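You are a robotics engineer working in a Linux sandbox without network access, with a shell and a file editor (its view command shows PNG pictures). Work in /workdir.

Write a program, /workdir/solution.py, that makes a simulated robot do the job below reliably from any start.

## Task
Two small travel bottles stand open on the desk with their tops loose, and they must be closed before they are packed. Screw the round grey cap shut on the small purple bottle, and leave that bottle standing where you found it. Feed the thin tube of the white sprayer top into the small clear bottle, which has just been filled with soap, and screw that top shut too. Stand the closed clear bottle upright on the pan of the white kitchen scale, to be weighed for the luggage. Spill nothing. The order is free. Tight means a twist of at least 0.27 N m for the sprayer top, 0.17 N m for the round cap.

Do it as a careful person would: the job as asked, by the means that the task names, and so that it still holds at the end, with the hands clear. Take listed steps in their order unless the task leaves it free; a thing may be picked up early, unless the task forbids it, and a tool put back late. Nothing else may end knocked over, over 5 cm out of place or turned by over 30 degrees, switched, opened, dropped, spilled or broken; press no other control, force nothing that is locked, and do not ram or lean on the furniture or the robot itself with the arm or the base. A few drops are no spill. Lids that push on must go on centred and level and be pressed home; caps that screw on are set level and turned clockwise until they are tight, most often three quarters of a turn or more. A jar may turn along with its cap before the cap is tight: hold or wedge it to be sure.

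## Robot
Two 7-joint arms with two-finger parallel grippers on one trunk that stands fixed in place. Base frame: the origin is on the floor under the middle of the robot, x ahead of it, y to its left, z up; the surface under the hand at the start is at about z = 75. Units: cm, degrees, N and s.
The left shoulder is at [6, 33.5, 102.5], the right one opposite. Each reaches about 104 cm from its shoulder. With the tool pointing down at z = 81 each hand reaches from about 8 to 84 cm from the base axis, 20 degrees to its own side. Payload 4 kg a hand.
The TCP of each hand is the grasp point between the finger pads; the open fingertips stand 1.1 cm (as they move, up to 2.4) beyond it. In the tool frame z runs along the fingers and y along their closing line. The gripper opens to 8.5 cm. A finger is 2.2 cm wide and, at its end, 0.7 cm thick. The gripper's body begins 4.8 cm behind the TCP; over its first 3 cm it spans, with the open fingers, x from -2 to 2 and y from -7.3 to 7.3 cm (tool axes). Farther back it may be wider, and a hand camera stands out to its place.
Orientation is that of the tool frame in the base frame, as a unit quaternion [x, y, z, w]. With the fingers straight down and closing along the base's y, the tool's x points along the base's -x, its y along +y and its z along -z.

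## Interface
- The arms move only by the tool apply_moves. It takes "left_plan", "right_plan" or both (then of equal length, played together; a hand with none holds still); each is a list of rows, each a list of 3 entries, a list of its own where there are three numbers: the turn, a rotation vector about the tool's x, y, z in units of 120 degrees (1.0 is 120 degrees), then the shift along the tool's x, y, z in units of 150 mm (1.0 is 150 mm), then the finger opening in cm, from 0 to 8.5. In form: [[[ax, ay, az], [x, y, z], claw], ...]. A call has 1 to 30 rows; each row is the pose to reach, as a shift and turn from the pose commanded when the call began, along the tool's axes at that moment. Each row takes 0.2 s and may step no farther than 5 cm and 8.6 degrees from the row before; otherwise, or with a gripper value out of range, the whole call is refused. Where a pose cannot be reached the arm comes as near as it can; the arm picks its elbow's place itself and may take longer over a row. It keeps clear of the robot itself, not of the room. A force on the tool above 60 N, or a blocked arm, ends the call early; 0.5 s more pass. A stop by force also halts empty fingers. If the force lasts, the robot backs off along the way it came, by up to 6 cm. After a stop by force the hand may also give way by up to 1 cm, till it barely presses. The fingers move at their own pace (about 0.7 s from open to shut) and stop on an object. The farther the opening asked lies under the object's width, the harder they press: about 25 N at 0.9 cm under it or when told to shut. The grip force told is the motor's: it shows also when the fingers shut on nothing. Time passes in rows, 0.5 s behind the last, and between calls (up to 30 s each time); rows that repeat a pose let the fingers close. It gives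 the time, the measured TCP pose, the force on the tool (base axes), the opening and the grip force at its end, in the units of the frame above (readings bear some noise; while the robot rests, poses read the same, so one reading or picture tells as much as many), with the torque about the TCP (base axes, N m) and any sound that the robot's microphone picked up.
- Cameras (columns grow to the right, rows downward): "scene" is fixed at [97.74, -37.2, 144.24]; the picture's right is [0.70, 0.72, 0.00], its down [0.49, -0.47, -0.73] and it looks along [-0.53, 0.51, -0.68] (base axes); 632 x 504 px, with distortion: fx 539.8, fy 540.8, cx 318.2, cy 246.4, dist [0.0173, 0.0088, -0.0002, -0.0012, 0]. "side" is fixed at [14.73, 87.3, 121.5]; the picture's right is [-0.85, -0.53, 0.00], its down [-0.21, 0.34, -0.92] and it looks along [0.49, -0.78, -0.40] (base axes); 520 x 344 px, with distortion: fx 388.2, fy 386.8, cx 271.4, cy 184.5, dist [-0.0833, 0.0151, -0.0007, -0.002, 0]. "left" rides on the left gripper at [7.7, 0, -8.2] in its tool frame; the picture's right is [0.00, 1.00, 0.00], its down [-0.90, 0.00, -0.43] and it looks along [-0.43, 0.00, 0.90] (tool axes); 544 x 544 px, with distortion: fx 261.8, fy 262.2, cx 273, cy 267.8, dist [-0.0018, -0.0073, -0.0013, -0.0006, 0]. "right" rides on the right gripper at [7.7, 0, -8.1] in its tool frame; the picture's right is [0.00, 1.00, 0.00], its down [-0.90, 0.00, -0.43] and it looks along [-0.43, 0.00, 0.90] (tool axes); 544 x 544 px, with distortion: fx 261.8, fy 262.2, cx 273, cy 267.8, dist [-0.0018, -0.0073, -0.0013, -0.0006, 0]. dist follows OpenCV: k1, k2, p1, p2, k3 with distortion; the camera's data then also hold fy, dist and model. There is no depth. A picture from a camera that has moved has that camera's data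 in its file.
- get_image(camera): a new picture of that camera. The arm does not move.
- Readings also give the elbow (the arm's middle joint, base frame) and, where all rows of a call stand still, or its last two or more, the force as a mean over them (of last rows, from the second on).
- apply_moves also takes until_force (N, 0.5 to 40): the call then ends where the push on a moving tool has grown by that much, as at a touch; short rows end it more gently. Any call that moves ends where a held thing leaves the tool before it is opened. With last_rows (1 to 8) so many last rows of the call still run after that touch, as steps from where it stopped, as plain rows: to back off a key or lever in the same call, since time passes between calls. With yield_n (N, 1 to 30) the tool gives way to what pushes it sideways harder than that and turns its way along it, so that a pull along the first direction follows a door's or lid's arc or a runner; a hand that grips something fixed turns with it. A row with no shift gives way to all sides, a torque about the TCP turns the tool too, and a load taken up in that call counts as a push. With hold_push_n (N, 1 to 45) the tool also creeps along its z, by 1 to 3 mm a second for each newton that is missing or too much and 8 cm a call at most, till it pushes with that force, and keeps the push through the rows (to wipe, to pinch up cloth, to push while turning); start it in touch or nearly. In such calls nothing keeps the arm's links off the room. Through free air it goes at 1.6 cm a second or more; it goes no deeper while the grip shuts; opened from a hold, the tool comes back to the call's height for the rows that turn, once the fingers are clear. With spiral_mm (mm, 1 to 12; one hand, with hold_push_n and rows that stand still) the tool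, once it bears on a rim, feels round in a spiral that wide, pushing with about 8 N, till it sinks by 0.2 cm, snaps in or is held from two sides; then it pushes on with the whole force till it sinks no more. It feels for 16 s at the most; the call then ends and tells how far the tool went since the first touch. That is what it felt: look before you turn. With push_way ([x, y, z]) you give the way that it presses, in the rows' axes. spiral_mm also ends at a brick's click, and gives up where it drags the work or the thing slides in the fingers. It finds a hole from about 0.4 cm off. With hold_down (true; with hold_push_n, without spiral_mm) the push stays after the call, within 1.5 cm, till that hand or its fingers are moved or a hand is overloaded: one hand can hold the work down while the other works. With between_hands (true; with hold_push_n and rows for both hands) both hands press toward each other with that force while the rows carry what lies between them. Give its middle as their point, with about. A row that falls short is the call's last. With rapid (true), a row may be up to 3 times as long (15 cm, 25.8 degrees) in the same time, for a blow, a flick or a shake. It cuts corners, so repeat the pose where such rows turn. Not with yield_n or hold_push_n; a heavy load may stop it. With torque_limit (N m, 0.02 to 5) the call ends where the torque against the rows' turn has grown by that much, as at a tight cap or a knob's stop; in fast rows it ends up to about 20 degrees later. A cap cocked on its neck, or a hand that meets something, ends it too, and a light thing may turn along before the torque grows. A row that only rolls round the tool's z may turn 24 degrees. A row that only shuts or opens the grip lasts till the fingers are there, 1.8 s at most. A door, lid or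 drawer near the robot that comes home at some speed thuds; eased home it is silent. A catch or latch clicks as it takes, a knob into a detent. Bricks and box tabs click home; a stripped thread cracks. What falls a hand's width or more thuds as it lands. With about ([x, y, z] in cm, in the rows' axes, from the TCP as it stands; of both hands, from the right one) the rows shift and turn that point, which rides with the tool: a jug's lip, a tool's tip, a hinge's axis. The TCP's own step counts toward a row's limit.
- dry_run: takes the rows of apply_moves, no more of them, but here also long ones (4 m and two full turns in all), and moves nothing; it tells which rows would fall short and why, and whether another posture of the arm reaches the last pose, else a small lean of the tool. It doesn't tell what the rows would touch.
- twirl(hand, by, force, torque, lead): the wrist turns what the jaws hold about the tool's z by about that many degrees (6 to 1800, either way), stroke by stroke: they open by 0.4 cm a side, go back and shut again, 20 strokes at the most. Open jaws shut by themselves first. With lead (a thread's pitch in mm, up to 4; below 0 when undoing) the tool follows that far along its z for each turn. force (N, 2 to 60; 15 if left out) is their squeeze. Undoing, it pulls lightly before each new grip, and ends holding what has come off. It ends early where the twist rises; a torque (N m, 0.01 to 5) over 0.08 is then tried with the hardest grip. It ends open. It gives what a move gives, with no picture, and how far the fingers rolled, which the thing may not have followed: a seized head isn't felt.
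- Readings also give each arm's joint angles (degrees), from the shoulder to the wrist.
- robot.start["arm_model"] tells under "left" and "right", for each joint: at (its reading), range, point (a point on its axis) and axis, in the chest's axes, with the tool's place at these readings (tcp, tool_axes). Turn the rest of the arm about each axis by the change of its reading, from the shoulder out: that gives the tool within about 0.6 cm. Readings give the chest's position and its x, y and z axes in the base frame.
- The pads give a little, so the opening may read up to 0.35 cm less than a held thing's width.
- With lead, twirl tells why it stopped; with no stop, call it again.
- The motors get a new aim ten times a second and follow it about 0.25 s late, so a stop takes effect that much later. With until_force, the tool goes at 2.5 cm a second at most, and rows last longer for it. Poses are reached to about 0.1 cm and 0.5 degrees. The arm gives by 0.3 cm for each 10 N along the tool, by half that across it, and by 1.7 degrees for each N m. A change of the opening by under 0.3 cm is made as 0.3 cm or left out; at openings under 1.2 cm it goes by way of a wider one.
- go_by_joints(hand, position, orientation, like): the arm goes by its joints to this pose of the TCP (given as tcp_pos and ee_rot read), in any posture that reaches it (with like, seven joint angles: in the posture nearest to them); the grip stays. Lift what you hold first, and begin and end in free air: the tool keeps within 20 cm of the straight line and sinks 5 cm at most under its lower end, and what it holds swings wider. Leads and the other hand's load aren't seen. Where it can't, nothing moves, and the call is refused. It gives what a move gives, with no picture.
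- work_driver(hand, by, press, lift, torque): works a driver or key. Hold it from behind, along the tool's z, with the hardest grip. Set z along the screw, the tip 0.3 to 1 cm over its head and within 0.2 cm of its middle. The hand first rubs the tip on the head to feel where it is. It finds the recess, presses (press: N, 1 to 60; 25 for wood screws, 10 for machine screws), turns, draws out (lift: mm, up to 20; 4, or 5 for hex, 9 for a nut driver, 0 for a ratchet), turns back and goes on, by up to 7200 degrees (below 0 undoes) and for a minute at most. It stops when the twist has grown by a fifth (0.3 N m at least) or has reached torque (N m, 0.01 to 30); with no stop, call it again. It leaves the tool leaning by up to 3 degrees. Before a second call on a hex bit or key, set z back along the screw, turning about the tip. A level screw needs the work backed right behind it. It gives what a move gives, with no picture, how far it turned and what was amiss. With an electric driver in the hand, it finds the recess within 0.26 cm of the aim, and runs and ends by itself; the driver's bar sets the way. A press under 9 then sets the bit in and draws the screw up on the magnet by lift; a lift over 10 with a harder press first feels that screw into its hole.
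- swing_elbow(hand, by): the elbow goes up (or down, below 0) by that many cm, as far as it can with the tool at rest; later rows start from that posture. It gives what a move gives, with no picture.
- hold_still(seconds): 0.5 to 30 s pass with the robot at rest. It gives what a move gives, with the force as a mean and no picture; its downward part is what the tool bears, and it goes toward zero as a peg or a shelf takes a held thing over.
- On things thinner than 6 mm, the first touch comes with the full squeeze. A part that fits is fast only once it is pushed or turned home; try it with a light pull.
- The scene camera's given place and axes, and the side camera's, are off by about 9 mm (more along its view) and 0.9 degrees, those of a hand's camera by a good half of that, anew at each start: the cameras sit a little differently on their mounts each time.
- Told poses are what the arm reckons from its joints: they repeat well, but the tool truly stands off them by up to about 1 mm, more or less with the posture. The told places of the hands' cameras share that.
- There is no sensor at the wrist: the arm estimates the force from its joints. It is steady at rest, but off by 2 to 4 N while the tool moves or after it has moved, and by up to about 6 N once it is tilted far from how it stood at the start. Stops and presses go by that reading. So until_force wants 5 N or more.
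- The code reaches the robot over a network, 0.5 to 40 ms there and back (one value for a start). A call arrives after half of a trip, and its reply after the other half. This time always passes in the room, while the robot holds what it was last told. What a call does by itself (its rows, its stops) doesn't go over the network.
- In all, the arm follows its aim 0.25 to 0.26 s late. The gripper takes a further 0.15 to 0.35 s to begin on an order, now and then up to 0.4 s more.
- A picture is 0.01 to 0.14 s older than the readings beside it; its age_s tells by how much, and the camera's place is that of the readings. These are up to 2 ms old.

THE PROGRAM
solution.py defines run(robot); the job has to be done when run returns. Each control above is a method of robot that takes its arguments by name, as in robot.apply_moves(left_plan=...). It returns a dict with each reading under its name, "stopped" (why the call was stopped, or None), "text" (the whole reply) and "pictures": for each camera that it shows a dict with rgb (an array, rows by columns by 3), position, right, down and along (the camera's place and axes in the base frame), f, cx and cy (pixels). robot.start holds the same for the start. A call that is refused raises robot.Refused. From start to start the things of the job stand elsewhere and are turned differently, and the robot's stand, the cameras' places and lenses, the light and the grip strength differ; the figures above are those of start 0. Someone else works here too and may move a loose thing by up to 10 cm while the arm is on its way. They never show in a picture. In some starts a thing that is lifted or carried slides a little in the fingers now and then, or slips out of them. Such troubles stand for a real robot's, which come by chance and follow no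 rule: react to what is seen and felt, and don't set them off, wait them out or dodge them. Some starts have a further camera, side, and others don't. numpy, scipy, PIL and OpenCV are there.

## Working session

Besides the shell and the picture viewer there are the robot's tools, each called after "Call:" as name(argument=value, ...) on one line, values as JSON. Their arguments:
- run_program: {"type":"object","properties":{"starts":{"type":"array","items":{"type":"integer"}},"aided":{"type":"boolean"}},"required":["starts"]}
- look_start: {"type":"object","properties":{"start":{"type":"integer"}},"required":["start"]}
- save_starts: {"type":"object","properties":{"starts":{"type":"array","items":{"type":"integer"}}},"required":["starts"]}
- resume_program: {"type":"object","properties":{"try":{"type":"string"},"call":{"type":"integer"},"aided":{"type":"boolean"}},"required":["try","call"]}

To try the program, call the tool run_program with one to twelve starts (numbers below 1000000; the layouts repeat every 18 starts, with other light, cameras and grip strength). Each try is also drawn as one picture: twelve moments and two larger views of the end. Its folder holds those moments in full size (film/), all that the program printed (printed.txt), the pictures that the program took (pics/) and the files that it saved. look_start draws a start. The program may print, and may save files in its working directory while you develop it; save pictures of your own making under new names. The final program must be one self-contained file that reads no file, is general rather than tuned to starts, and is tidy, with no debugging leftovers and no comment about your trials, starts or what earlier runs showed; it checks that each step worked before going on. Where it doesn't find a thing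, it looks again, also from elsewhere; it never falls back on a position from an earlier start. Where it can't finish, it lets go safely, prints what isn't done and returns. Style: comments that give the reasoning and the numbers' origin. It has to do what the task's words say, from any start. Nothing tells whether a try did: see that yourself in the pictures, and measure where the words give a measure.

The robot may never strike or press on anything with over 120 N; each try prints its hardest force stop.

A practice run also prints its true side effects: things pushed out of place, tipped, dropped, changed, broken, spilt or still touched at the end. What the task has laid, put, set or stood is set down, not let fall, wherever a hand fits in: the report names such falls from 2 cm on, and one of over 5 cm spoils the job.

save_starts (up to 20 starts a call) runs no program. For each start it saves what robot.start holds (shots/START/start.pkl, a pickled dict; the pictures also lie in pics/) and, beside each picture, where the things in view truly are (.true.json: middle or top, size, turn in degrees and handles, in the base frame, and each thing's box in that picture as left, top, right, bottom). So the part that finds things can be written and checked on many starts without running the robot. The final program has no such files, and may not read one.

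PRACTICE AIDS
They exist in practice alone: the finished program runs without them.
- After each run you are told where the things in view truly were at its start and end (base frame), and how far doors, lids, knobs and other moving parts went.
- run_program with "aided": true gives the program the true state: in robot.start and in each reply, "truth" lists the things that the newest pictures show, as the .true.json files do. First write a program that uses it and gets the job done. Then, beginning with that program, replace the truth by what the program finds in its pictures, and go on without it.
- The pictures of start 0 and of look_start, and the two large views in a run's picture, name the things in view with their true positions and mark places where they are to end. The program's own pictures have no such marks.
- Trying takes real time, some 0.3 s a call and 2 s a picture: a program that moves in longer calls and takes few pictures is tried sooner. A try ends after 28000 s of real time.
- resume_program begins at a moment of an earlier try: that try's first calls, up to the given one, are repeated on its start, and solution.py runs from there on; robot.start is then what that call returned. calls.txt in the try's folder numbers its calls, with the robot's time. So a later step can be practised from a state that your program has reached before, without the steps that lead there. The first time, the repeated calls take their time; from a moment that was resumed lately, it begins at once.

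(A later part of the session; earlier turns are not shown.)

```bash
cd /workdir; cat src/p0_head.py src/p1_arm.py
```

```text
"""Close two travel bottles and stand the clear one on the kitchen scale.

One hand holds a bottle from the side while it stands on the desk; the other sets the top on and
screws it down from above. Things are found by laying their outlines over the hand cameras'
pictures, and are looked at again before each grasp. Lengths are in cm, angles in degrees.
"""
from collections import namedtuple

import cv2
import numpy as np
from scipy.spatial.transform import Rotation

DESK = 75.0             # height of the desk, from the robot's description
UP = np.array([0.0, 0.0, 1.0])
WIDE = 8.5              # the gripper's full opening
SAFE_HEIGHT = 13.0      # over the desk: the tallest thing of the job, a closed bottle, is 11.3 high

Pose = namedtuple("Pose", "p R")    # a place and the axes (columns) there, in the base frame


class Setback(Exception):
    """A step did not work out; the stage may be begun again from a fresh look."""


class Refusal(Setback):
    """The robot refused a call, and nothing moved."""


class Unfinished(Exception):
    """The stage cannot be done."""


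def unit(v):
    v = np.asarray(v, float)
    return v / np.linalg.norm(v, axis=-1, keepdims=True)


def heading(azimuth):
    a = np.radians(azimuth)
    return np.array([np.cos(a), np.sin(a), 0.0])


def azimuth_of(v):
    return float(np.degrees(np.arctan2(v[1], v[0])))


def wrap(angle):
    return (angle + 180.0) % 360.0 - 180.0


def turn(vector):
    """The matrix of a rotation vector given in degrees."""
    return Rotation.from_rotvec(vector, degrees=True).as_matrix()


def turn_between(R0, R1):
    """The rotation vector (degrees, in the axes R0) that takes R0 to R1."""
    return Rotation.from_matrix(np.swapaxes(R0, -1, -2) @ R1).as_rotvec(degrees=True)


def aim(azimuth, pitch):
    """Tool axes with the fingers along azimuth, pitch below level, closing level.

    The camera is on top; with a pitch over 90 the hand has tipped over and it is underneath.
    """
    h, p = heading(azimuth), np.radians(pitch)
    z = np.cos(p) * h - np.sin(p) * UP
    x = np.sin(p) * h + np.cos(p) * UP
    return np.column_stack([x, np.cross(z, x), z])


def shifted(pose, by):
    return Pose(pose.p + by, pose.R)


def carried(by, local):
    """The pose of something that has the pose local in the frame by."""
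    return Pose(by.p + local.p @ by.R.T, by.R @ local.R)


def seen_from(frame, pose):
    """The other way round: a pose in that frame."""
    return Pose((pose.p - frame.p) @ frame.R, frame.R.T @ pose.R)


def between(a, b, step, angle):
    """Poses from a (left out) straight to b, at most step and angle apart."""
    w = turn_between(a.R, b.R)
    n = int(max(np.linalg.norm(b.p - a.p) / step, np.linalg.norm(w) / angle)) + 1
    parts = np.arange(1, n + 1)[:, None] / n
    return [Pose(p, R) for p, R in zip(a.p + parts * (b.p - a.p), a.R @ turn(parts * w))]


def stacked(poses):
    return Pose(np.array([s.p for s in poses]), np.array([s.R for s in poses]))


# ------------------------------------------------------------------------------------------------
# The arm: its joints, the room it takes up, and its moves
# ------------------------------------------------------------------------------------------------

class Chain:
    """Kinematics of one arm, from the start's arm_model. All methods take many postures at once."""

    LEVER = 30.0            # cm that one radian of turn counts for: about the length of the hand
    SWIVELS = (0, 20, 40)   # of the elbow, from straight up outward

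    def __init__(self, start, side):
        model = start["arm_model"][side]
        chest, origin = np.array(start["chest axes"]).T, np.array(start["chest position"])
        self.at, self.range = np.array(model["at"]), np.array(model["range"])
        self.points = np.array(model["point"]) @ chest.T + origin
        self.axes = unit(np.array(model["axis"]) @ chest.T)
        self.cross = np.array([np.cross(np.eye(3), a) for a in self.axes])
        self.tcp = chest @ model["tcp"] + origin
        self.tool = Rotation.from_matrix(chest @ np.array(model["tool_axes"]).T).as_matrix()
        self.shoulder = self.points[1]
        self.lengths = np.linalg.norm(np.diff([*self.points[1::2], self.tcp], axis=0), axis=1)
        # With all joints at 0 the arm stands straight up, and they turn about z and y by turns.
        # The two arms are mirror images, so their z joints count opposite ways.
        s = np.sign(self.axes[0, 2])
        self.sense = np.array([s, 1, -s, 1, -s, 1, -s])
        joints = Rotation.identity()
        for axis, angle in zip("zyzyzyz", self.at * self.sense):
            joints = joints * Rotation.from_euler(axis, angle, degrees=True)
        self.flange = joints.inv() * Rotation.from_matrix(self.tool)

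    def forward(self, q):
        """The tool's pose, and a point on each joint's axis with that axis."""
        R, t = np.tile(np.eye(3), (len(q), 1, 1)), np.zeros((len(q), 3))
        points, axes = np.empty((len(q), 7, 3)), np.empty((len(q), 7, 3))
        for i, K in enumerate(self.cross):
            points[:, i], axes[:, i] = R @ self.points[i] + t, R @ self.axes[i]
            a = np.radians(q[:, i] - self.at[i])[:, None, None]
            R = R @ (np.eye(3) + np.sin(a) * K + (1 - np.cos(a)) * (K @ K))
            t = points[:, i] - R @ self.points[i]
        return Pose(R @ self.tcp + t, R @ self.tool), points, axes

    def solve(self, goal, q, rounds=4):
        """Damped least squares from q on, much as the robot follows rows. Gives q and the miss."""
        for _ in range(rounds):
            tool, points, axes = self.forward(q)
            twist = Rotation.from_matrix(goal.R @ np.swapaxes(tool.R, 1, 2)).as_rotvec()
            miss = np.hstack([goal.p - tool.p, self.LEVER * twist])
            Jt = np.concatenate([np.cross(axes, tool.p[:, None] - points), self.LEVER * axes], 2)
            step = Jt @ np.linalg.solve(np.swapaxes(Jt, 1, 2) @ Jt + 2 * np.eye(6), miss[:, :, None])
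            step = np.degrees(step[:, :, 0])
            q = q + step / np.maximum(1, np.abs(step).max(1, keepdims=True) / 20)
        return q, np.linalg.norm(miss, axis=1)

    def postures(self, goal):
        """For each goal, the postures with the elbow at each of SWIVELS and the wrist bent either way.

        Shoulder and wrist are ball joints to within about a centimetre, which solve then makes good.
        """
        upper, fore, reach = self.lengths
        line = goal.p - reach * goal.R[:, :, 2] - self.shoulder
        span = np.clip(np.linalg.norm(line, axis=1, keepdims=True), upper - fore + 1, upper + fore - 0.1)
        at_shoulder = np.arccos((upper ** 2 + span ** 2 - fore ** 2) / (2 * upper * span))
        bend = np.degrees(np.arccos((span ** 2 - upper ** 2 - fore ** 2) / (2 * upper * fore)))
        line, found = unit(line), []
        for swivel in self.SWIVELS:
            hinge = Rotation.from_rotvec(-np.sign(self.shoulder[1]) * swivel * line, degrees=True).apply(
                unit(np.cross(UP, line)))
            along = Rotation.from_rotvec(-at_shoulder * hinge).apply(line)
            arm = Rotation.from_matrix(np.stack([np.cross(hinge, along), hinge, along], 2))
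            first = arm.as_euler("ZYZ", degrees=True)
            first = np.where(np.abs(first[:, 2:]) > 100, first * [1, -1, 1] + [180, 0, 180], first)
            wrist = (arm * Rotation.from_euler("y", bend, degrees=True)).inv() * Rotation.from_matrix(goal.R)
            last = (wrist * self.flange.inv()).as_euler("ZYZ", degrees=True)
            found += [np.hstack([first, bend, twin]) for twin in (last, last * [1, -1, 1] + [180, 0, 180])]
        q = wrap(np.stack(found, 1) * self.sense)
        goal = Pose(np.repeat(goal.p, len(found), 0), np.repeat(goal.R, len(found), 0))
        return wrap(self.solve(goal, q.reshape(-1, 7))[0]).reshape(q.shape)

    def strain(self, q):
        """How awkward postures are: 0 when easy, infinite within 6 degrees of a joint's stop."""
        room = np.minimum(q - self.range[:, 0], self.range[:, 1] - q)
        cost = (np.maximum(0, 1 - room / [40, 25, 40, 20, 45, 20, 45]) ** 2).sum(-1) * 4
        cost += 2 * np.maximum(0, 1 - np.abs(q[..., 5]) / 25) ** 2      # a straight wrist is singular,
        cost += 2 * np.maximum(0, 1 - q[..., 1] / 20) ** 2              # an upright upper arm too,
        cost += 3 * np.maximum(0, 1 - (q[..., 3] - 12) / 25) ** 2       # and so is a straight elbow
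        return np.where((room.min(-1) < 6) | (q[..., 3] < 15), np.inf, cost)


def fingertip(opening):
    """How far the fingertips stand beyond the TCP: they swing on links 5.7 long, from 1.1 to 2.4."""
    return np.sqrt(5.715 ** 2 - (opening / 2 - 0.6) ** 2) - 3.3


def hand_boxes(opening):
    """The hand as boxes in the tool frame, rows of (x0, y0, z0), (x1, y1, z1); y counts both ways."""
    half, tip = opening / 2, fingertip(opening)
    return np.array([
        [(-1.1, half, tip - 3.8), (1.1, half + 0.8, tip)],                      # pad
        [(-0.8, half, tip - 3.8), (0.8, half + 1.5, tip - 1.2)],                # back of the pad
        [(-2.0, half, -4.8), (2.0, half + 2.8, tip - 3.4)],                     # finger links
        [(-2.0, 0.0, -9.0), (2.0, 6.4 + 0.9 * (opening / WIDE) ** 2, -4.6)],    # palm and knuckles
        [(-3.7, 0.0, -16.5), (3.7, 3.7, -7.8)],                                 # motor housing
        [(-5.6, 0.0, -12.0), (0.0, 2.0, -8.0)],                                 # plug on the underside
        [(0.0, 0.0, -11.5), (10.0, 1.4, -8.0)],                                 # camera on its bracket
        [(0.0, 0.0, -16.5), (7.5, 4.5, -14.3)]])                                # module on the wrist


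def box_points(boxes, count):
    """A lattice of count points a side in each box, and their mirror images in y."""
    steps = np.linspace(0, 1, count)
    lattice = np.stack(np.meshgrid(steps, steps, steps), -1).reshape(-1, 3)
    points = (boxes[:, :1] + lattice * (boxes[:, 1:] - boxes[:, :1])).reshape(-1, 3)
    return np.vstack([points, points * [1, -1, 1]])


def box_gaps(boxes, local):
    """Distance from points in the tool frame to the nearest box."""
    local = np.stack([local[..., 0], np.abs(local[..., 1]), local[..., 2]], -1)[..., None, :]
    out = np.maximum(np.maximum(boxes[:, 0] - local, local - boxes[:, 1]), 0)
    return np.sqrt((out * out).sum(-1).min(-1))


LINK_RADIUS = 4.8       # of the arm's tubes and joints


def link_points(joints):
    """Centres of the balls that stand for the arm from the elbow to the gripper's flange."""
    parts = np.linspace(0, 1, 8)[:, None]
    elbow, wrist, flange = (joints[..., None, i, :] for i in (3, 5, 6))
    return np.concatenate([elbow + parts * (wrist - elbow),
                           wrist + parts[::2] * 0.85 * (flange - wrist)], -2)


class Room:
    """What a hand must keep off: the desk, the scale, points on things, and balls of the other arm."""

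    def __init__(self, points, balls=None, scale=None):
        self.points, self.scale = np.asarray(points, np.float32).reshape(-1, 3), scale
        self.balls = np.zeros((0, 3)) if balls is None else balls

    def with_arm(self, chain, q, opening):
        tool, joints, _ = chain.forward(q[None])
        hand = box_points(hand_boxes(opening), 4) @ tool.R[0].T + tool.p[0]
        return Room(np.vstack([self.points, hand]), np.vstack([self.balls, link_points(joints)[0]]), self.scale)

    def hand_gap(self, tool, boxes):
        """The least clearance of the hand at each of these poses."""
        corners = box_points(boxes, 2) @ np.swapaxes(tool.R, 1, 2) + tool.p[:, None]
        pads = np.arange(corners.shape[1]) % (8 * len(boxes)) < 8       # they may come 0.2 over the desk
        gaps = (corners[..., 2] - floor_under(corners, self.scale, 0.5) + 0.55 * pads).min(1)
        boxes = boxes.astype(np.float32)
        for i, (p, R) in enumerate(zip(*tool)):
            for points, radius in ((self.points, 0.0), (self.balls, LINK_RADIUS)):
                local = ((points - p) @ R).astype(np.float32)
                near = local[(np.abs(local - [2, 0, -7]) < np.array([11, 10, 13]) + radius).all(1)]
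                if len(near):
                    gaps[i] = min(gaps[i], box_gaps(boxes, near).min() - radius)
        return gaps

    def link_gap(self, joints):
        """The least clearance of the arm's links in each of these postures."""
        own = link_points(joints)
        gaps = (own[..., 2] - DESK).min(-1)
        gaps = np.minimum(gaps, 76.0 - np.abs(own[..., 1]).max(-1))     # no farther out than needed
        gaps = np.minimum(gaps, np.linalg.norm(own[..., :2], axis=-1).min(-1) - 8)     # the robot's mast
        # The robot refuses to bring its arms within about 3.5 of each other.
        for points, radius in ((self.points[::3], 0.0), (self.balls, LINK_RADIUS + 3.0)):
            if len(points):
                square = (own ** 2).sum(-1)[..., None] + (points ** 2).sum(-1) - 2 * own @ points.T
                gaps = np.minimum(gaps, np.sqrt(np.maximum(square.min((-2, -1)), 0)) - radius)
        return gaps - LINK_RADIUS


MARGIN = 0.7            # least clearance; things are placed to about 0.2 and the arm to 0.1
Plan = namedtuple("Plan", "cost index route first last")    # first, last: postures at the route's ends


class Hand:
    """One arm with its gripper. link.reading is the robot's latest reply."""

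    def __init__(self, link, side):
        self.link, self.side = link, side
        self.chain = Chain(link.reading, side)
        self.asked = WIDE           # the opening last asked for
        self.held = None            # the thing between the fingers,
        self.in_hand = None         # its pose in the tool frame,
        self.taken_by = None        # and the plan by which it was taken
        self.barred = []            # postures that the arm could not get to
        self.way_out = []           # poses that lead back up to SAFE_HEIGHT, the nearest last

    def read(self, name):
        return np.array(self.link.reading[f"{self.side}_{name}"], float)

    @property
    def pose(self):
        return Pose(self.read("tcp_pos"), Rotation.from_quat(self.read("ee_rot")).as_matrix())

    @property
    def joints(self):
        return self.read("joint angles")

    @property
    def opening(self):
        return float(self.read("opening"))

    def rows(self, poses):
        here = self.pose
        return [[(turn_between(here.R, s.R) / 120).tolist(), ((s.p - here.p) @ here.R / 15).tolist(),
                 self.asked] for s in poses]

    def play(self, rows, **options):
        return self.link.call("apply_moves", **{self.side + "_plan": rows}, **options)["stopped"]

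    def grip(self, opening):
        self.asked = float(opening)
        self.play([[[0, 0, 0], [0, 0, 0], self.asked]])
        return self.opening

    def move(self, *goals, step=3.0, angle=8.0):
        """Go through the goals in straight lines, step cm a row at most."""
        poses = [self.pose]
        for goal in goals:
            poses += between(poses[-1], goal, step, angle)
        for i in range(1, len(poses), 30):
            stopped = self.play(self.rows(poses[i:i + 30]))
            if stopped:
                raise Setback(f"the {self.side} hand was stopped: {stopped}")
            if np.linalg.norm(self.pose.p - poses[i:i + 30][-1].p) > 0.8:
                raise Setback(f"the {self.side} hand fell short of its goal")

    def roll(self, angle):
        """Turn about the tool's z. In rows of over 10 degrees the elbow would join in and wander off."""
        angles = np.linspace(0, angle, int(abs(angle) / 10) + 2)[1:]
        stopped = self.play([[[0, 0, a / 120], [0, 0, 0], self.asked] for a in angles])
        if stopped:
            raise Setback(f"the {self.side} hand was stopped: {stopped}")

    def choose(self, routes, boxes, room, extra=0.0, start=None, margin=MARGIN):
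        """Plans for those routes (lists of poses) that the arm can follow, the easiest first.

        extra is each route's own cost. With start the arm must begin from that posture.
        """
        paths, costs, kept = [], [], []
        for i, route in enumerate(routes):
            if room.hand_gap(stacked(route[1:]), boxes).min() < margin:
                continue
            path = route[:1] + [s for a, b in zip(route, route[1:]) for s in between(a, b, 2.5, 12)]
            gap = room.hand_gap(stacked(path), boxes).min()
            if gap >= margin:
                paths.append(path)
                costs.append(np.broadcast_to(extra, len(routes))[i] + max(0.0, 1.8 - gap) * 1.5)
                kept.append(i)
        if not paths:
            return []
        if start is None:
            first = self.chain.postures(stacked([path[0] for path in paths]))
        else:
            first = np.tile(start, (len(paths), 1, 1))
        kinds = first.shape[1]
        q = first = first.reshape(-1, 7)
        worst = np.zeros(len(q))
        for posture in self.barred:
            worst[np.abs(first - posture)[:, :4].max(1) < 8] = np.inf
        for k in range(max(map(len, paths))):
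            goal = stacked([path[min(k, len(path) - 1)] for path in paths for _ in range(kinds)])
            before = q
            q, miss = self.chain.solve(goal, q)
            gap = room.link_gap(self.chain.forward(q)[1])
            blocked = (miss > 0.3) | (gap < 1.5) | (np.abs(q - before).max(1) > 40)
            worst = np.maximum(worst, np.where(blocked, np.inf, self.chain.strain(q)))
        total = worst + np.repeat(costs, kinds) + np.abs(first - self.joints).max(1) / 200
        total += 0.25 * (np.arange(len(q)) % kinds // 2)        # an outward elbow only where it helps
        best = total.reshape(-1, kinds).argmin(1) + kinds * np.arange(len(paths))
        plans = [Plan(total[j], i, routes[i], first[j], q[j]) for i, j in zip(kept, best) if total[j] < np.inf]
        return sorted(plans, key=lambda plan: plan.cost)

    def is_free(self, corners, boxes, room):
        """Whether the path through these postures stays up high and off the other arm."""
        q = np.vstack([np.linspace(a, b, int(np.abs(b - a).max() / 4) + 2) for a, b in zip(corners, corners[1:])])
        if (q < self.chain.range[:, 0] + 2).any() or (q > self.chain.range[:, 1] - 2).any():
            return False
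        tool, joints, _ = self.chain.forward(q)
        points = box_points(boxes, 2) @ np.swapaxes(tool.R, 1, 2) + tool.p[:, None]
        # Beyond the things of the job stands taller clutter, and behind the hands the robot's trunk.
        height = (points[..., 2] - DESK - np.clip(points[..., 0] - 82, 0, 10)).min(1) - SAFE_HEIGHT + 1.5
        behind = points[..., 0].min(1) - 16
        for gaps in (lambda: height, lambda: behind, lambda: room.link_gap(joints) - 1.5,
                     lambda: room.hand_gap(tool, boxes) - 2):
            gaps = gaps()
            if gaps.min() < min(0.0, gaps[0] - 0.2, gaps[-1] - 0.2):     # the ends may be tighter
                return False
        return True

    def travel(self, goal, posture, boxes, room):
        """Go to a pose at SAFE_HEIGHT by the joints, by way of one other posture if need be."""
        spread = np.random.default_rng(0).normal(size=(400, 7)) * [25, 20, 20, 25, 40, 35, 40]
        spread *= np.linspace(0.2, 1.5, len(spread))[:, None]
        detours = [None] + list(spread + [0, -10, 0, 0, 0, 0, 0])      # leaning back lifts the hand
        refusals = 0
        for detour in detours:
            here = self.joints
            corners = [here, posture] if detour is None else [here, (here + posture) / 2 + detour, posture]
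            if not self.is_free(corners, boxes, room):
                continue
            try:
                for a, b in zip(corners, corners[1:]):
                    self.hop(a, b, goal if b is posture else None)
                return
            except Refusal:
                refusals += 1
                if refusals > 5:
                    break
        self.barred.append(posture)
        raise Setback(f"no free way for the {self.side} arm")

    def hop(self, a, b, goal):
        """Follow the joints' straight line in short hops, so that the robot keeps to that line."""
        count = int(np.abs((b - a) / [45, 45, 45, 45, 70, 45, 100]).max()) + 1
        for k, q in enumerate(np.linspace(a, b, count + 1)[1:], 1):
            tool = self.chain.forward(q[None])[0]
            p, R = goal if goal is not None and k == count else (tool.p[0], tool.R[0])
            reply = self.link.call("go_by_joints", hand=self.side, position=p.tolist(), like=q.tolist(),
                                   orientation=Rotation.from_matrix(R).as_quat().tolist())
            if reply["stopped"]:
                raise Setback(f"the {self.side} arm was stopped: {reply['stopped']}")


class Link:
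    """The robot and its latest readings."""

    def __init__(self, robot):
        self.robot, self.reading = robot, robot.start

    def call(self, name, **arguments):
        try:
            self.reading = getattr(self.robot, name)(**arguments)
        except self.robot.Refused as reason:
            raise Refusal(f"{name} was refused: {reason}") from None
        return self.reading
```

```bash
cd /workdir; cat src/p3a_core.py src/p2_things.py
```

```text
# ------------------------------------------------------------------------------------------------
# Outlines and pictures
# ------------------------------------------------------------------------------------------------
# An outline is an array with a row for each sample: a point (3), the edge's direction there (3),
# a radius, and the normal (3) of a face that must be turned to the camera for the edge to show,
# or zeros. With a radius the edge is the silhouette of a rod that runs through the point.

NEAR, FAR = 1, -1


def line(a, b, count, radius=0.0):
    a, b = np.array(a, float), np.array(b, float)
    parts = (np.arange(count)[:, None] + 0.5) / count
    return np.hstack([a + parts * (b - a), np.tile([*unit(b - a), radius, 0, 0, 0], (count, 1))])


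def wall(radius, low, high, count):
    """Both sides of a cylinder round the z axis."""
    return np.vstack([line((0, 0, low), (0, 0, high), count, r) for r in (radius, -radius)])


def ring(radius, height, count, part=0, rounding=0.0):
    """A circle round the z axis: all of it, or its NEAR or FAR part."""
    a = (np.arange(count) + 0.5) * 2 * np.pi / count
    out = np.column_stack([np.cos(a), np.sin(a), 0 * a])
    return np.hstack([(radius - rounding) * out + (height - rounding) * UP, np.cross(UP, out),
                      np.full((count, 1), rounding), part * out])


def frame(length, width, middle, count, corner):
    """The sides of a level rectangle, short of its corners."""
    x, y = np.array([length / 2, 0, 0]), np.array([0, width / 2, 0])
    return np.vstack([line(middle + s * a - b + corner * unit(b), middle + s * a + b - corner * unit(b), count)
                      for a, b in ((x, y), (y, x)) for s in (1, -1)])


def moved(outline, pose):
    p, R = pose
    return np.hstack([outline[:, :3] @ R.T + p, outline[:, 3:6] @ R.T, outline[:, 6:7], outline[:, 7:] @ R.T])


def circles(radius, heights, count=10):
    """Bare points round the z axis."""
    return np.vstack([ring(radius, z, count)[:, :3] for z in heights])


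def sample(image, u, v):
    """The image's values at many places; nothing outside it."""
    return np.concatenate([cv2.remap(image, u[i:i + 30000], v[i:i + 30000], cv2.INTER_LINEAR)
                           for i in range(0, len(u), 30000)])


def blurred(image, sigma):
    return cv2.GaussianBlur(image, (0, 0), sigma)


def ramp(x, none, full):
    return np.clip((x - none) / (full - none), 0, 1)


def pale(light, red, blue):
    return ramp(np.abs(red), 0.25, 0.12) * ramp(np.abs(blue), 0.22, 0.12) * ramp(light, -1.3, -0.8)


# How far a pixel has a tint, from its green and from its red and blue against its green, all three
# as logarithms and with the white desk at 0. The limits lie between the things' own colours and
# those round them: the purple label has a blue of 0.3, the grey cap of 0.04, the mat a red of 1.5.
TINTS = {
    "pale": pale,
    "lilac": lambda light, red, blue: pale(light, red, blue) * ramp(blue - red / 4, -0.01, 0.05),
    "violet": lambda light, red, blue: ramp(blue, 0.08, 0.2) * ramp(red, 0.5, 0.3) * ramp(light, -1.6, -1.3),
    "soap": lambda light, red, blue: ramp(blue, 0.0, -0.1) * ramp(light, -0.2, -0.45) * ramp(red, 1.3, 0.9),
    "dark": lambda light, red, blue: ramp(light, -0.6, -1.1)}


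class View:
    """A picture of a hand's camera, freed of distortion."""

    def __init__(self, picture, tool, opening):
        self.focal, self.centre = np.array([picture["f"], picture["fy"]]), np.array([picture["cx"], picture["cy"]])
        lens = np.vstack([np.column_stack([np.diag(self.focal), self.centre]), UP])
        self.rgb = cv2.undistort(np.asarray(picture["rgb"]), lens, np.asarray(picture["dist"], float))
        self.told = self.camera = Pose(np.array(picture["position"], float), Rotation.from_matrix(
            np.column_stack([picture[axis] for axis in ("right", "down", "along")])).as_matrix())
        self.tool, self.opening = tool, opening
        self.free = np.zeros(self.rgb.shape[:2], np.float32)
        self.free[6:-6, 6:-6] = 1
        self.fields = {}

    def pixels(self, points):
        local = (points - self.camera.p) @ self.camera.R
        return local[..., :2] / np.maximum(local[..., 2:], 1) * self.focal + self.centre

    def settle(self, mount, white):
        """Shift the camera to where it truly sits on the hand, and blank the hand's own fingers."""
        self.camera, self.white = shifted(self.told, self.tool.R @ mount), white
        self.blank(self.tool, hand_boxes(self.opening)[:4])

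    def blank(self, tool, boxes):
        """Leave out of account what these boxes of a hand hide."""
        hidden = np.zeros(self.free.shape, np.uint8)
        for corners in box_points(boxes, 2).reshape(-1, 8, 3):
            corners = self.pixels(corners @ tool.R.T + tool.p)
            cv2.fillConvexPoly(hidden, cv2.convexHull(corners.astype(np.int32)), 1)
        self.free[cv2.dilate(hidden, np.ones((5, 5), np.uint8)) > 0] = 0
        self.fields = {}

    def edges(self, sigma):
        """Per pixel the edge's strength as a vector at twice its angle, and whether the view is free.

        Taking away a wider blur drops the soft shadows; dividing by the neighbourhood makes the
        faint edge of a grey cap on the desk count about as much as a bold one.
        """
        if sigma not in self.fields:
            image = np.sqrt(self.rgb.astype(np.float32) + 8) @ np.float32([[1, 1, 1], [1, -1, 1], [1, 0, -2]])
            image = blurred(image, sigma) - blurred(image, 3 * sigma)
            gx, gy = (cv2.Sobel(image, -1, *way, scale=sigma / 8) for way in ((1, 0), (0, 1)))
            grain = np.median((gx * gx + gy * gy)[self.free > 0][::7], axis=0) + np.float32(P['floor'])**2
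            xx, yy, xy = ((a * b) @ (1 / grain) for a, b in ((gx, gx), (gy, gy), (gx, gy)))
            around = blurred(xx + yy, P['around'] * sigma) + P['base']
            gain = self.free / np.sqrt(around * (xx + yy + P['base2']))
            self.fields[sigma] = np.dstack([(xx - yy) * gain, 2 * xy * gain, self.free]).astype(np.float32)
        return self.fields[sigma]

    def tint(self, name):
        """Per pixel how far it has that tint, and whether the view is free."""
        if name not in self.fields:
            red, light, blue = np.moveaxis(np.log(blurred(self.rgb.astype(np.float32), 1.2) + 8) - self.white, 2, 0)
            self.fields[name] = np.dstack([TINTS[name](light, red - light, blue - light) * self.free, self.free])
        return self.fields[name]

    def trace(self, outline, poses):
        """Where the outline falls for each of the poses: column, row, the edge's direction, and if it shows."""
        R = (self.camera.R.T @ poses.R).astype(np.float32)
        origin = ((poses.p - self.camera.p) @ self.camera.R).astype(np.float32)
        outline = outline.astype(np.float32)
        (x, y, z), (a, b, c), (k, l, m) = (np.moveaxis(R @ outline[:, i:i + 3].T, -2, 0) for i in (0, 3, 7))
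        x, y, z = x + origin[:, :1], y + origin[:, 1:2], z + origin[:, 2:]
        n = np.array([y * c - z * b, z * a - x * c, x * b - y * a])     # across both the ray and the edge
        radius = outline[:, 6]
        aside = (n * n).sum(0) - radius ** 2        # a rod that is seen end on has no silhouette
        reach = radius / np.sqrt(np.maximum(aside, 1e-2))
        x, y, z = x + reach * n[0], y + reach * n[1], z + reach * n[2]
        shows = (z > 1) & (x * k + y * l + z * m <= 0) & (aside > 3 * radius ** 2)
        z = np.maximum(z, 1)
        x, y = x / z, y / z
        u, v = (np.float32(f) * w + np.float32(middle) for f, w, middle in zip(self.focal, (x, y), self.centre))
        return u, v, a - x * c, b - y * c, shows

    def match(self, outline, poses, sigma):
        """For each pose and sample: how well the picture has that edge there, and how much it counts."""
        u, v, du, dv, shows = self.trace(outline, poses)
        field = sample(self.edges(sigma), u, v)
        fit = ((dv * dv - du * du) * field[..., 0] - 2 * du * dv * field[..., 1]) / (du * du + dv * dv + 1e-9)
        return fit * shows, field[..., 2] * shows

    def shade(self, points, poses, name):
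        """The same for the tint at bare points."""
        pixels = self.pixels(points @ np.swapaxes(poses.R, 1, 2) + poses.p[:, None]).astype(np.float32)
        return np.moveaxis(sample(self.tint(name), pixels[..., 0], pixels[..., 1]), 2, 0)


def evidence(views, samples, poses, kind):
    """The mean fit over all views of an outline (kind: its blur) or of points (kind: their tint).

    What is hardly in view counts for less.
    """
    total, count = np.zeros(len(poses.p)), np.full(len(poses.p), P['shrink'] * len(samples))
    for view in views:
        near = np.flatnonzero((np.abs(view.pixels(poses.p) - view.centre) < 2 * view.centre).all(1))
        for part in np.array_split(near, len(near) // 2000 + 1) if len(near) else ():
            fit, weight = (view.shade if kind in TINTS else view.match)(samples, Pose(poses.p[part], poses.R[part]), kind)
            total[part] += fit.sum(1)
            count[part] += weight.sum(1)
    return total / count


def climb(score, seeds, spread, rounds, tries=60):
    """Improve each seed (a row of numbers) by trying others round it, ever closer. Gives them and their scores."""
    random = np.random.default_rng(0)
    for k in range(rounds):
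        steps = random.uniform(-1, 1, (tries, seeds.shape[1])) * spread * 0.6 ** k
        steps[0] = 0
        trials = seeds[:, None] + steps
        scores = score(trials.reshape(-1, seeds.shape[1])).reshape(len(seeds), tries)
        seeds = trials[np.arange(len(seeds)), scores.argmax(1)]
    return seeds, scores.max(1)


def distinct(rows, scores, apart, count):
    """Indices of the best rows whose places lie apart."""
    scores, chosen = scores.copy(), []
    while len(chosen) < count and scores.max() > -np.inf:
        chosen.append(scores.argmax())
        scores[np.linalg.norm(rows[:, :2] - rows[chosen[-1], :2], axis=1) < apart] = -np.inf
    return chosen
P=dict(shrink=0.5,floor=[0.06,0.02,0.03],around=2.5,base=12,base2=12)
# ------------------------------------------------------------------------------------------------
# The things of the job. Their measures were taken from close pictures; z runs along a thing's axis.
# ------------------------------------------------------------------------------------------------

class Thing:
    """hull: points that a hand must keep off. outline: its edges. spots: places on it and their tints.

    OPEN: how far the fingers open for it. WIDTHS: between these the opening reads when they hold it.
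    """

    yaws = (0.0,)           # to try in a search; one will do for a round thing that stands
    yaw_per_cm = 0.0        # the turn that shifts its outline about as much as 1 cm does
    rest = Pose(np.zeros(3), np.eye(3))     # how it lies on a surface, at a yaw of 0

    def __init__(self):
        self.pose = None    # while it is not known, or sits on a bottle

    @property
    def place(self):
        return None if self.pose is None else self.pose.p

    def points(self):
        return self.hull @ self.pose.R.T + self.pose.p

    def resting(self, rows, scale):
        """The poses for rows of x, y and yaw, on the desk or on the scale."""
        yaw = turn(rows[:, 2:] * UP)
        foot = np.column_stack([rows[:, :2], np.zeros(len(rows))])
        foot[:, 2] = floor_under(foot, scale)
        return Pose(foot + yaw @ self.rest.p, yaw @ self.rest.R)

    def lying(self, row, scale):
        return Pose(*(part[0] for part in self.resting(row[None], scale)))

    def row(self, pose):
        """The other way round: x, y and yaw of a pose."""
        yaw = pose.R @ self.rest.R.T
        return np.append((pose.p - yaw @ self.rest.p)[:2], azimuth_of(yaw[:, 0]))


class Cap(Thing):
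    """Its place is the middle of its rim."""

    name, radius = "round cap", 1.52
    OPEN, WIDTHS = 5.4, (2.7, 3.3)
    seat = Pose(6.65 * UP, np.eye(3))       # on its bottle, before it is turned
    TWIST, PULLS = 0.32, 2  # N m, and how often; 0.17 are asked for, and the wrist's reading strays by 0.15
    hull = circles(1.55, (0.4, 1.7, 3.0))
    outline = np.vstack([wall(1.51, 0, 2.4, 5), ring(1.5, 0, 20, NEAR), ring(1.51, 3.05, 24, FAR, 0.6)])
    # It is a shade bluer than the desk round it.
    spots = [(circles(0.6, (0.8, 2.2), 3), "lilac", 0.6), (circles(3.1, (1.5,), 8), "lilac", -0.6),
             (circles(0.6, (0.8, 2.2), 3), "pale", 0.5)]


class Sprayer(Thing):
    """Its place is the middle of its ribbed collar; z runs along the tube."""

    name, radius = "sprayer top", 1.22
    OPEN, WIDTHS = 4.2, (1.6, 2.7)
    TUBE = 6.65             # from the collar's middle to the tube's tip
    seat = Pose(7.95 * UP, turn([180, 0, 0]))
    TWIST, PULLS = 0.45, 3  # 0.27 are asked for; its seal gives by some degrees after the first pull
    yaws, yaw_per_cm = np.arange(0.0, 360.0, 15.0), 20.0
    rest = Pose(1.29 * UP, turn([0, 83, 0]))        # on its collar and its hood, the tube 7 degrees up
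    hull = np.vstack([circles(1.22, (-0.65, 0.65)), circles(1.0, (-3.0, -2.2, -1.4)),
                      circles(0.3, np.linspace(1.5, TUBE, 7), 3)])
    outline = np.vstack([wall(1.24, -0.6, 0.6, 3), ring(1.18, 0.65, 12, NEAR), ring(1.1, -0.63, 12, NEAR),
                         wall(0.93, -2.9, -0.8, 4), wall(0.7, -2.6, -1.4, 2), ring(0.8, -2.95, 8, NEAR),
                         wall(0.32, 0.8, 1.7, 2), wall(0.12, 2.0, 6.6, 8)])
    spots = [(circles(0.7, (-0.3, 0.2), 4), "pale", 0.2)]


class Bottle(Thing):
    """Its place is the middle of its foot."""

    OPEN = 6.6

    def __init__(self, name, radius, mouth, top, body, neck, spots):
        super().__init__()
        self.WIDTHS = (2 * radius - 0.45, 2 * radius + 0.2)
        self.name, self.radius, self.mouth, self.top = name, radius, mouth, top
        self.body, self.neck, self.spots = np.vstack(body), np.vstack(neck), spots
        self.capped = self.tight = False

    @property
    def hull(self):
        own = circles(self.radius, np.linspace(0.5, self.mouth, 8))
        return np.vstack([own, self.top.hull @ self.top.seat.R.T + self.top.seat.p]) if self.capped else own

    @property
    def outline(self):
        if not self.capped:
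            return np.vstack([self.body, self.neck])
        return np.vstack([self.body, moved(self.top.outline, shifted(self.top.seat, -0.3 * UP))])


def purple_bottle(top):
    return Bottle("purple bottle", 1.6, 7.5, top,
                  body=[wall(1.6, 0.3, 5.5, 7), ring(1.6, 5.5, 20, NEAR), ring(1.6, 0.3, 16, NEAR)],
                  neck=[ring(0.94, 7.52, 20), wall(0.97, 6.8, 7.5, 1)],
                  spots=[(circles(0.8, (0.8, 2.0, 3.2), 4), "violet", 0.5)])


def clear_bottle(top):
    return Bottle("clear bottle", 1.45, 7.8, top,
                  body=[wall(1.38, 0.2, 5.3, 8), ring(1.45, 0.3, 16, NEAR), ring(1.32, 2.85, 16), ring(1.4, 5.5, 12)],
                  neck=[ring(0.92, 6.5, 10), ring(0.9, 7.7, 16)],
                  spots=[(circles(0.6, (2.0, 2.8), 4), "soap", 0.3)])


class Scale(Thing):
    """Its place is the middle of its foot; x runs from its display to its far end."""

    name = "kitchen scale"
    LENGTH, WIDTH, HEIGHT = 22.0, 17.0, 1.8
    PAN = np.array([1.8, 0.0, HEIGHT])          # the middle of the part behind the display and the key
    KEY = np.array([-8.65, -5.45, HEIGHT])
    yaws, yaw_per_cm, radius = np.arange(0.0, 360.0, 6.0), 6.0, 1.0
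    rest = Pose(-KEY * [1, 1, 0], np.eye(3))    # a search turns it about its black key
    hull = frame(LENGTH, WIDTH, (0, 0, HEIGHT), 16, 0.0)[:, :3]
    outline = np.vstack([moved(ring(0.9, 0.1, 16), Pose(KEY, np.eye(3))), frame(2.3, 6.0, (-8.6, 0, HEIGHT), 5, 0.1),
                         frame(LENGTH, WIDTH, (0, 0, HEIGHT), 8, 2.5)])
    spots = [(KEY + circles(0.65, (0.1,), 6), "dark", 0.2), (KEY + circles(1.6, (0.0,), 6), "pale", 0.2)]

    @property
    def pan(self):
        return self.pose.p + self.pose.R @ self.PAN

    def covers(self, points, margin):
        local = np.abs((points - self.pose.p) @ self.pose.R)
        return (local[..., 0] < self.LENGTH / 2 + margin) & (local[..., 1] < self.WIDTH / 2 + margin)


def floor_under(points, scale, margin=0.0):
    """The height of what things stand on there: the scale, if it is known, or the desk."""
    if scale is None or scale.pose is None:
        return DESK
    return DESK + scale.HEIGHT * scale.covers(points, margin)
```

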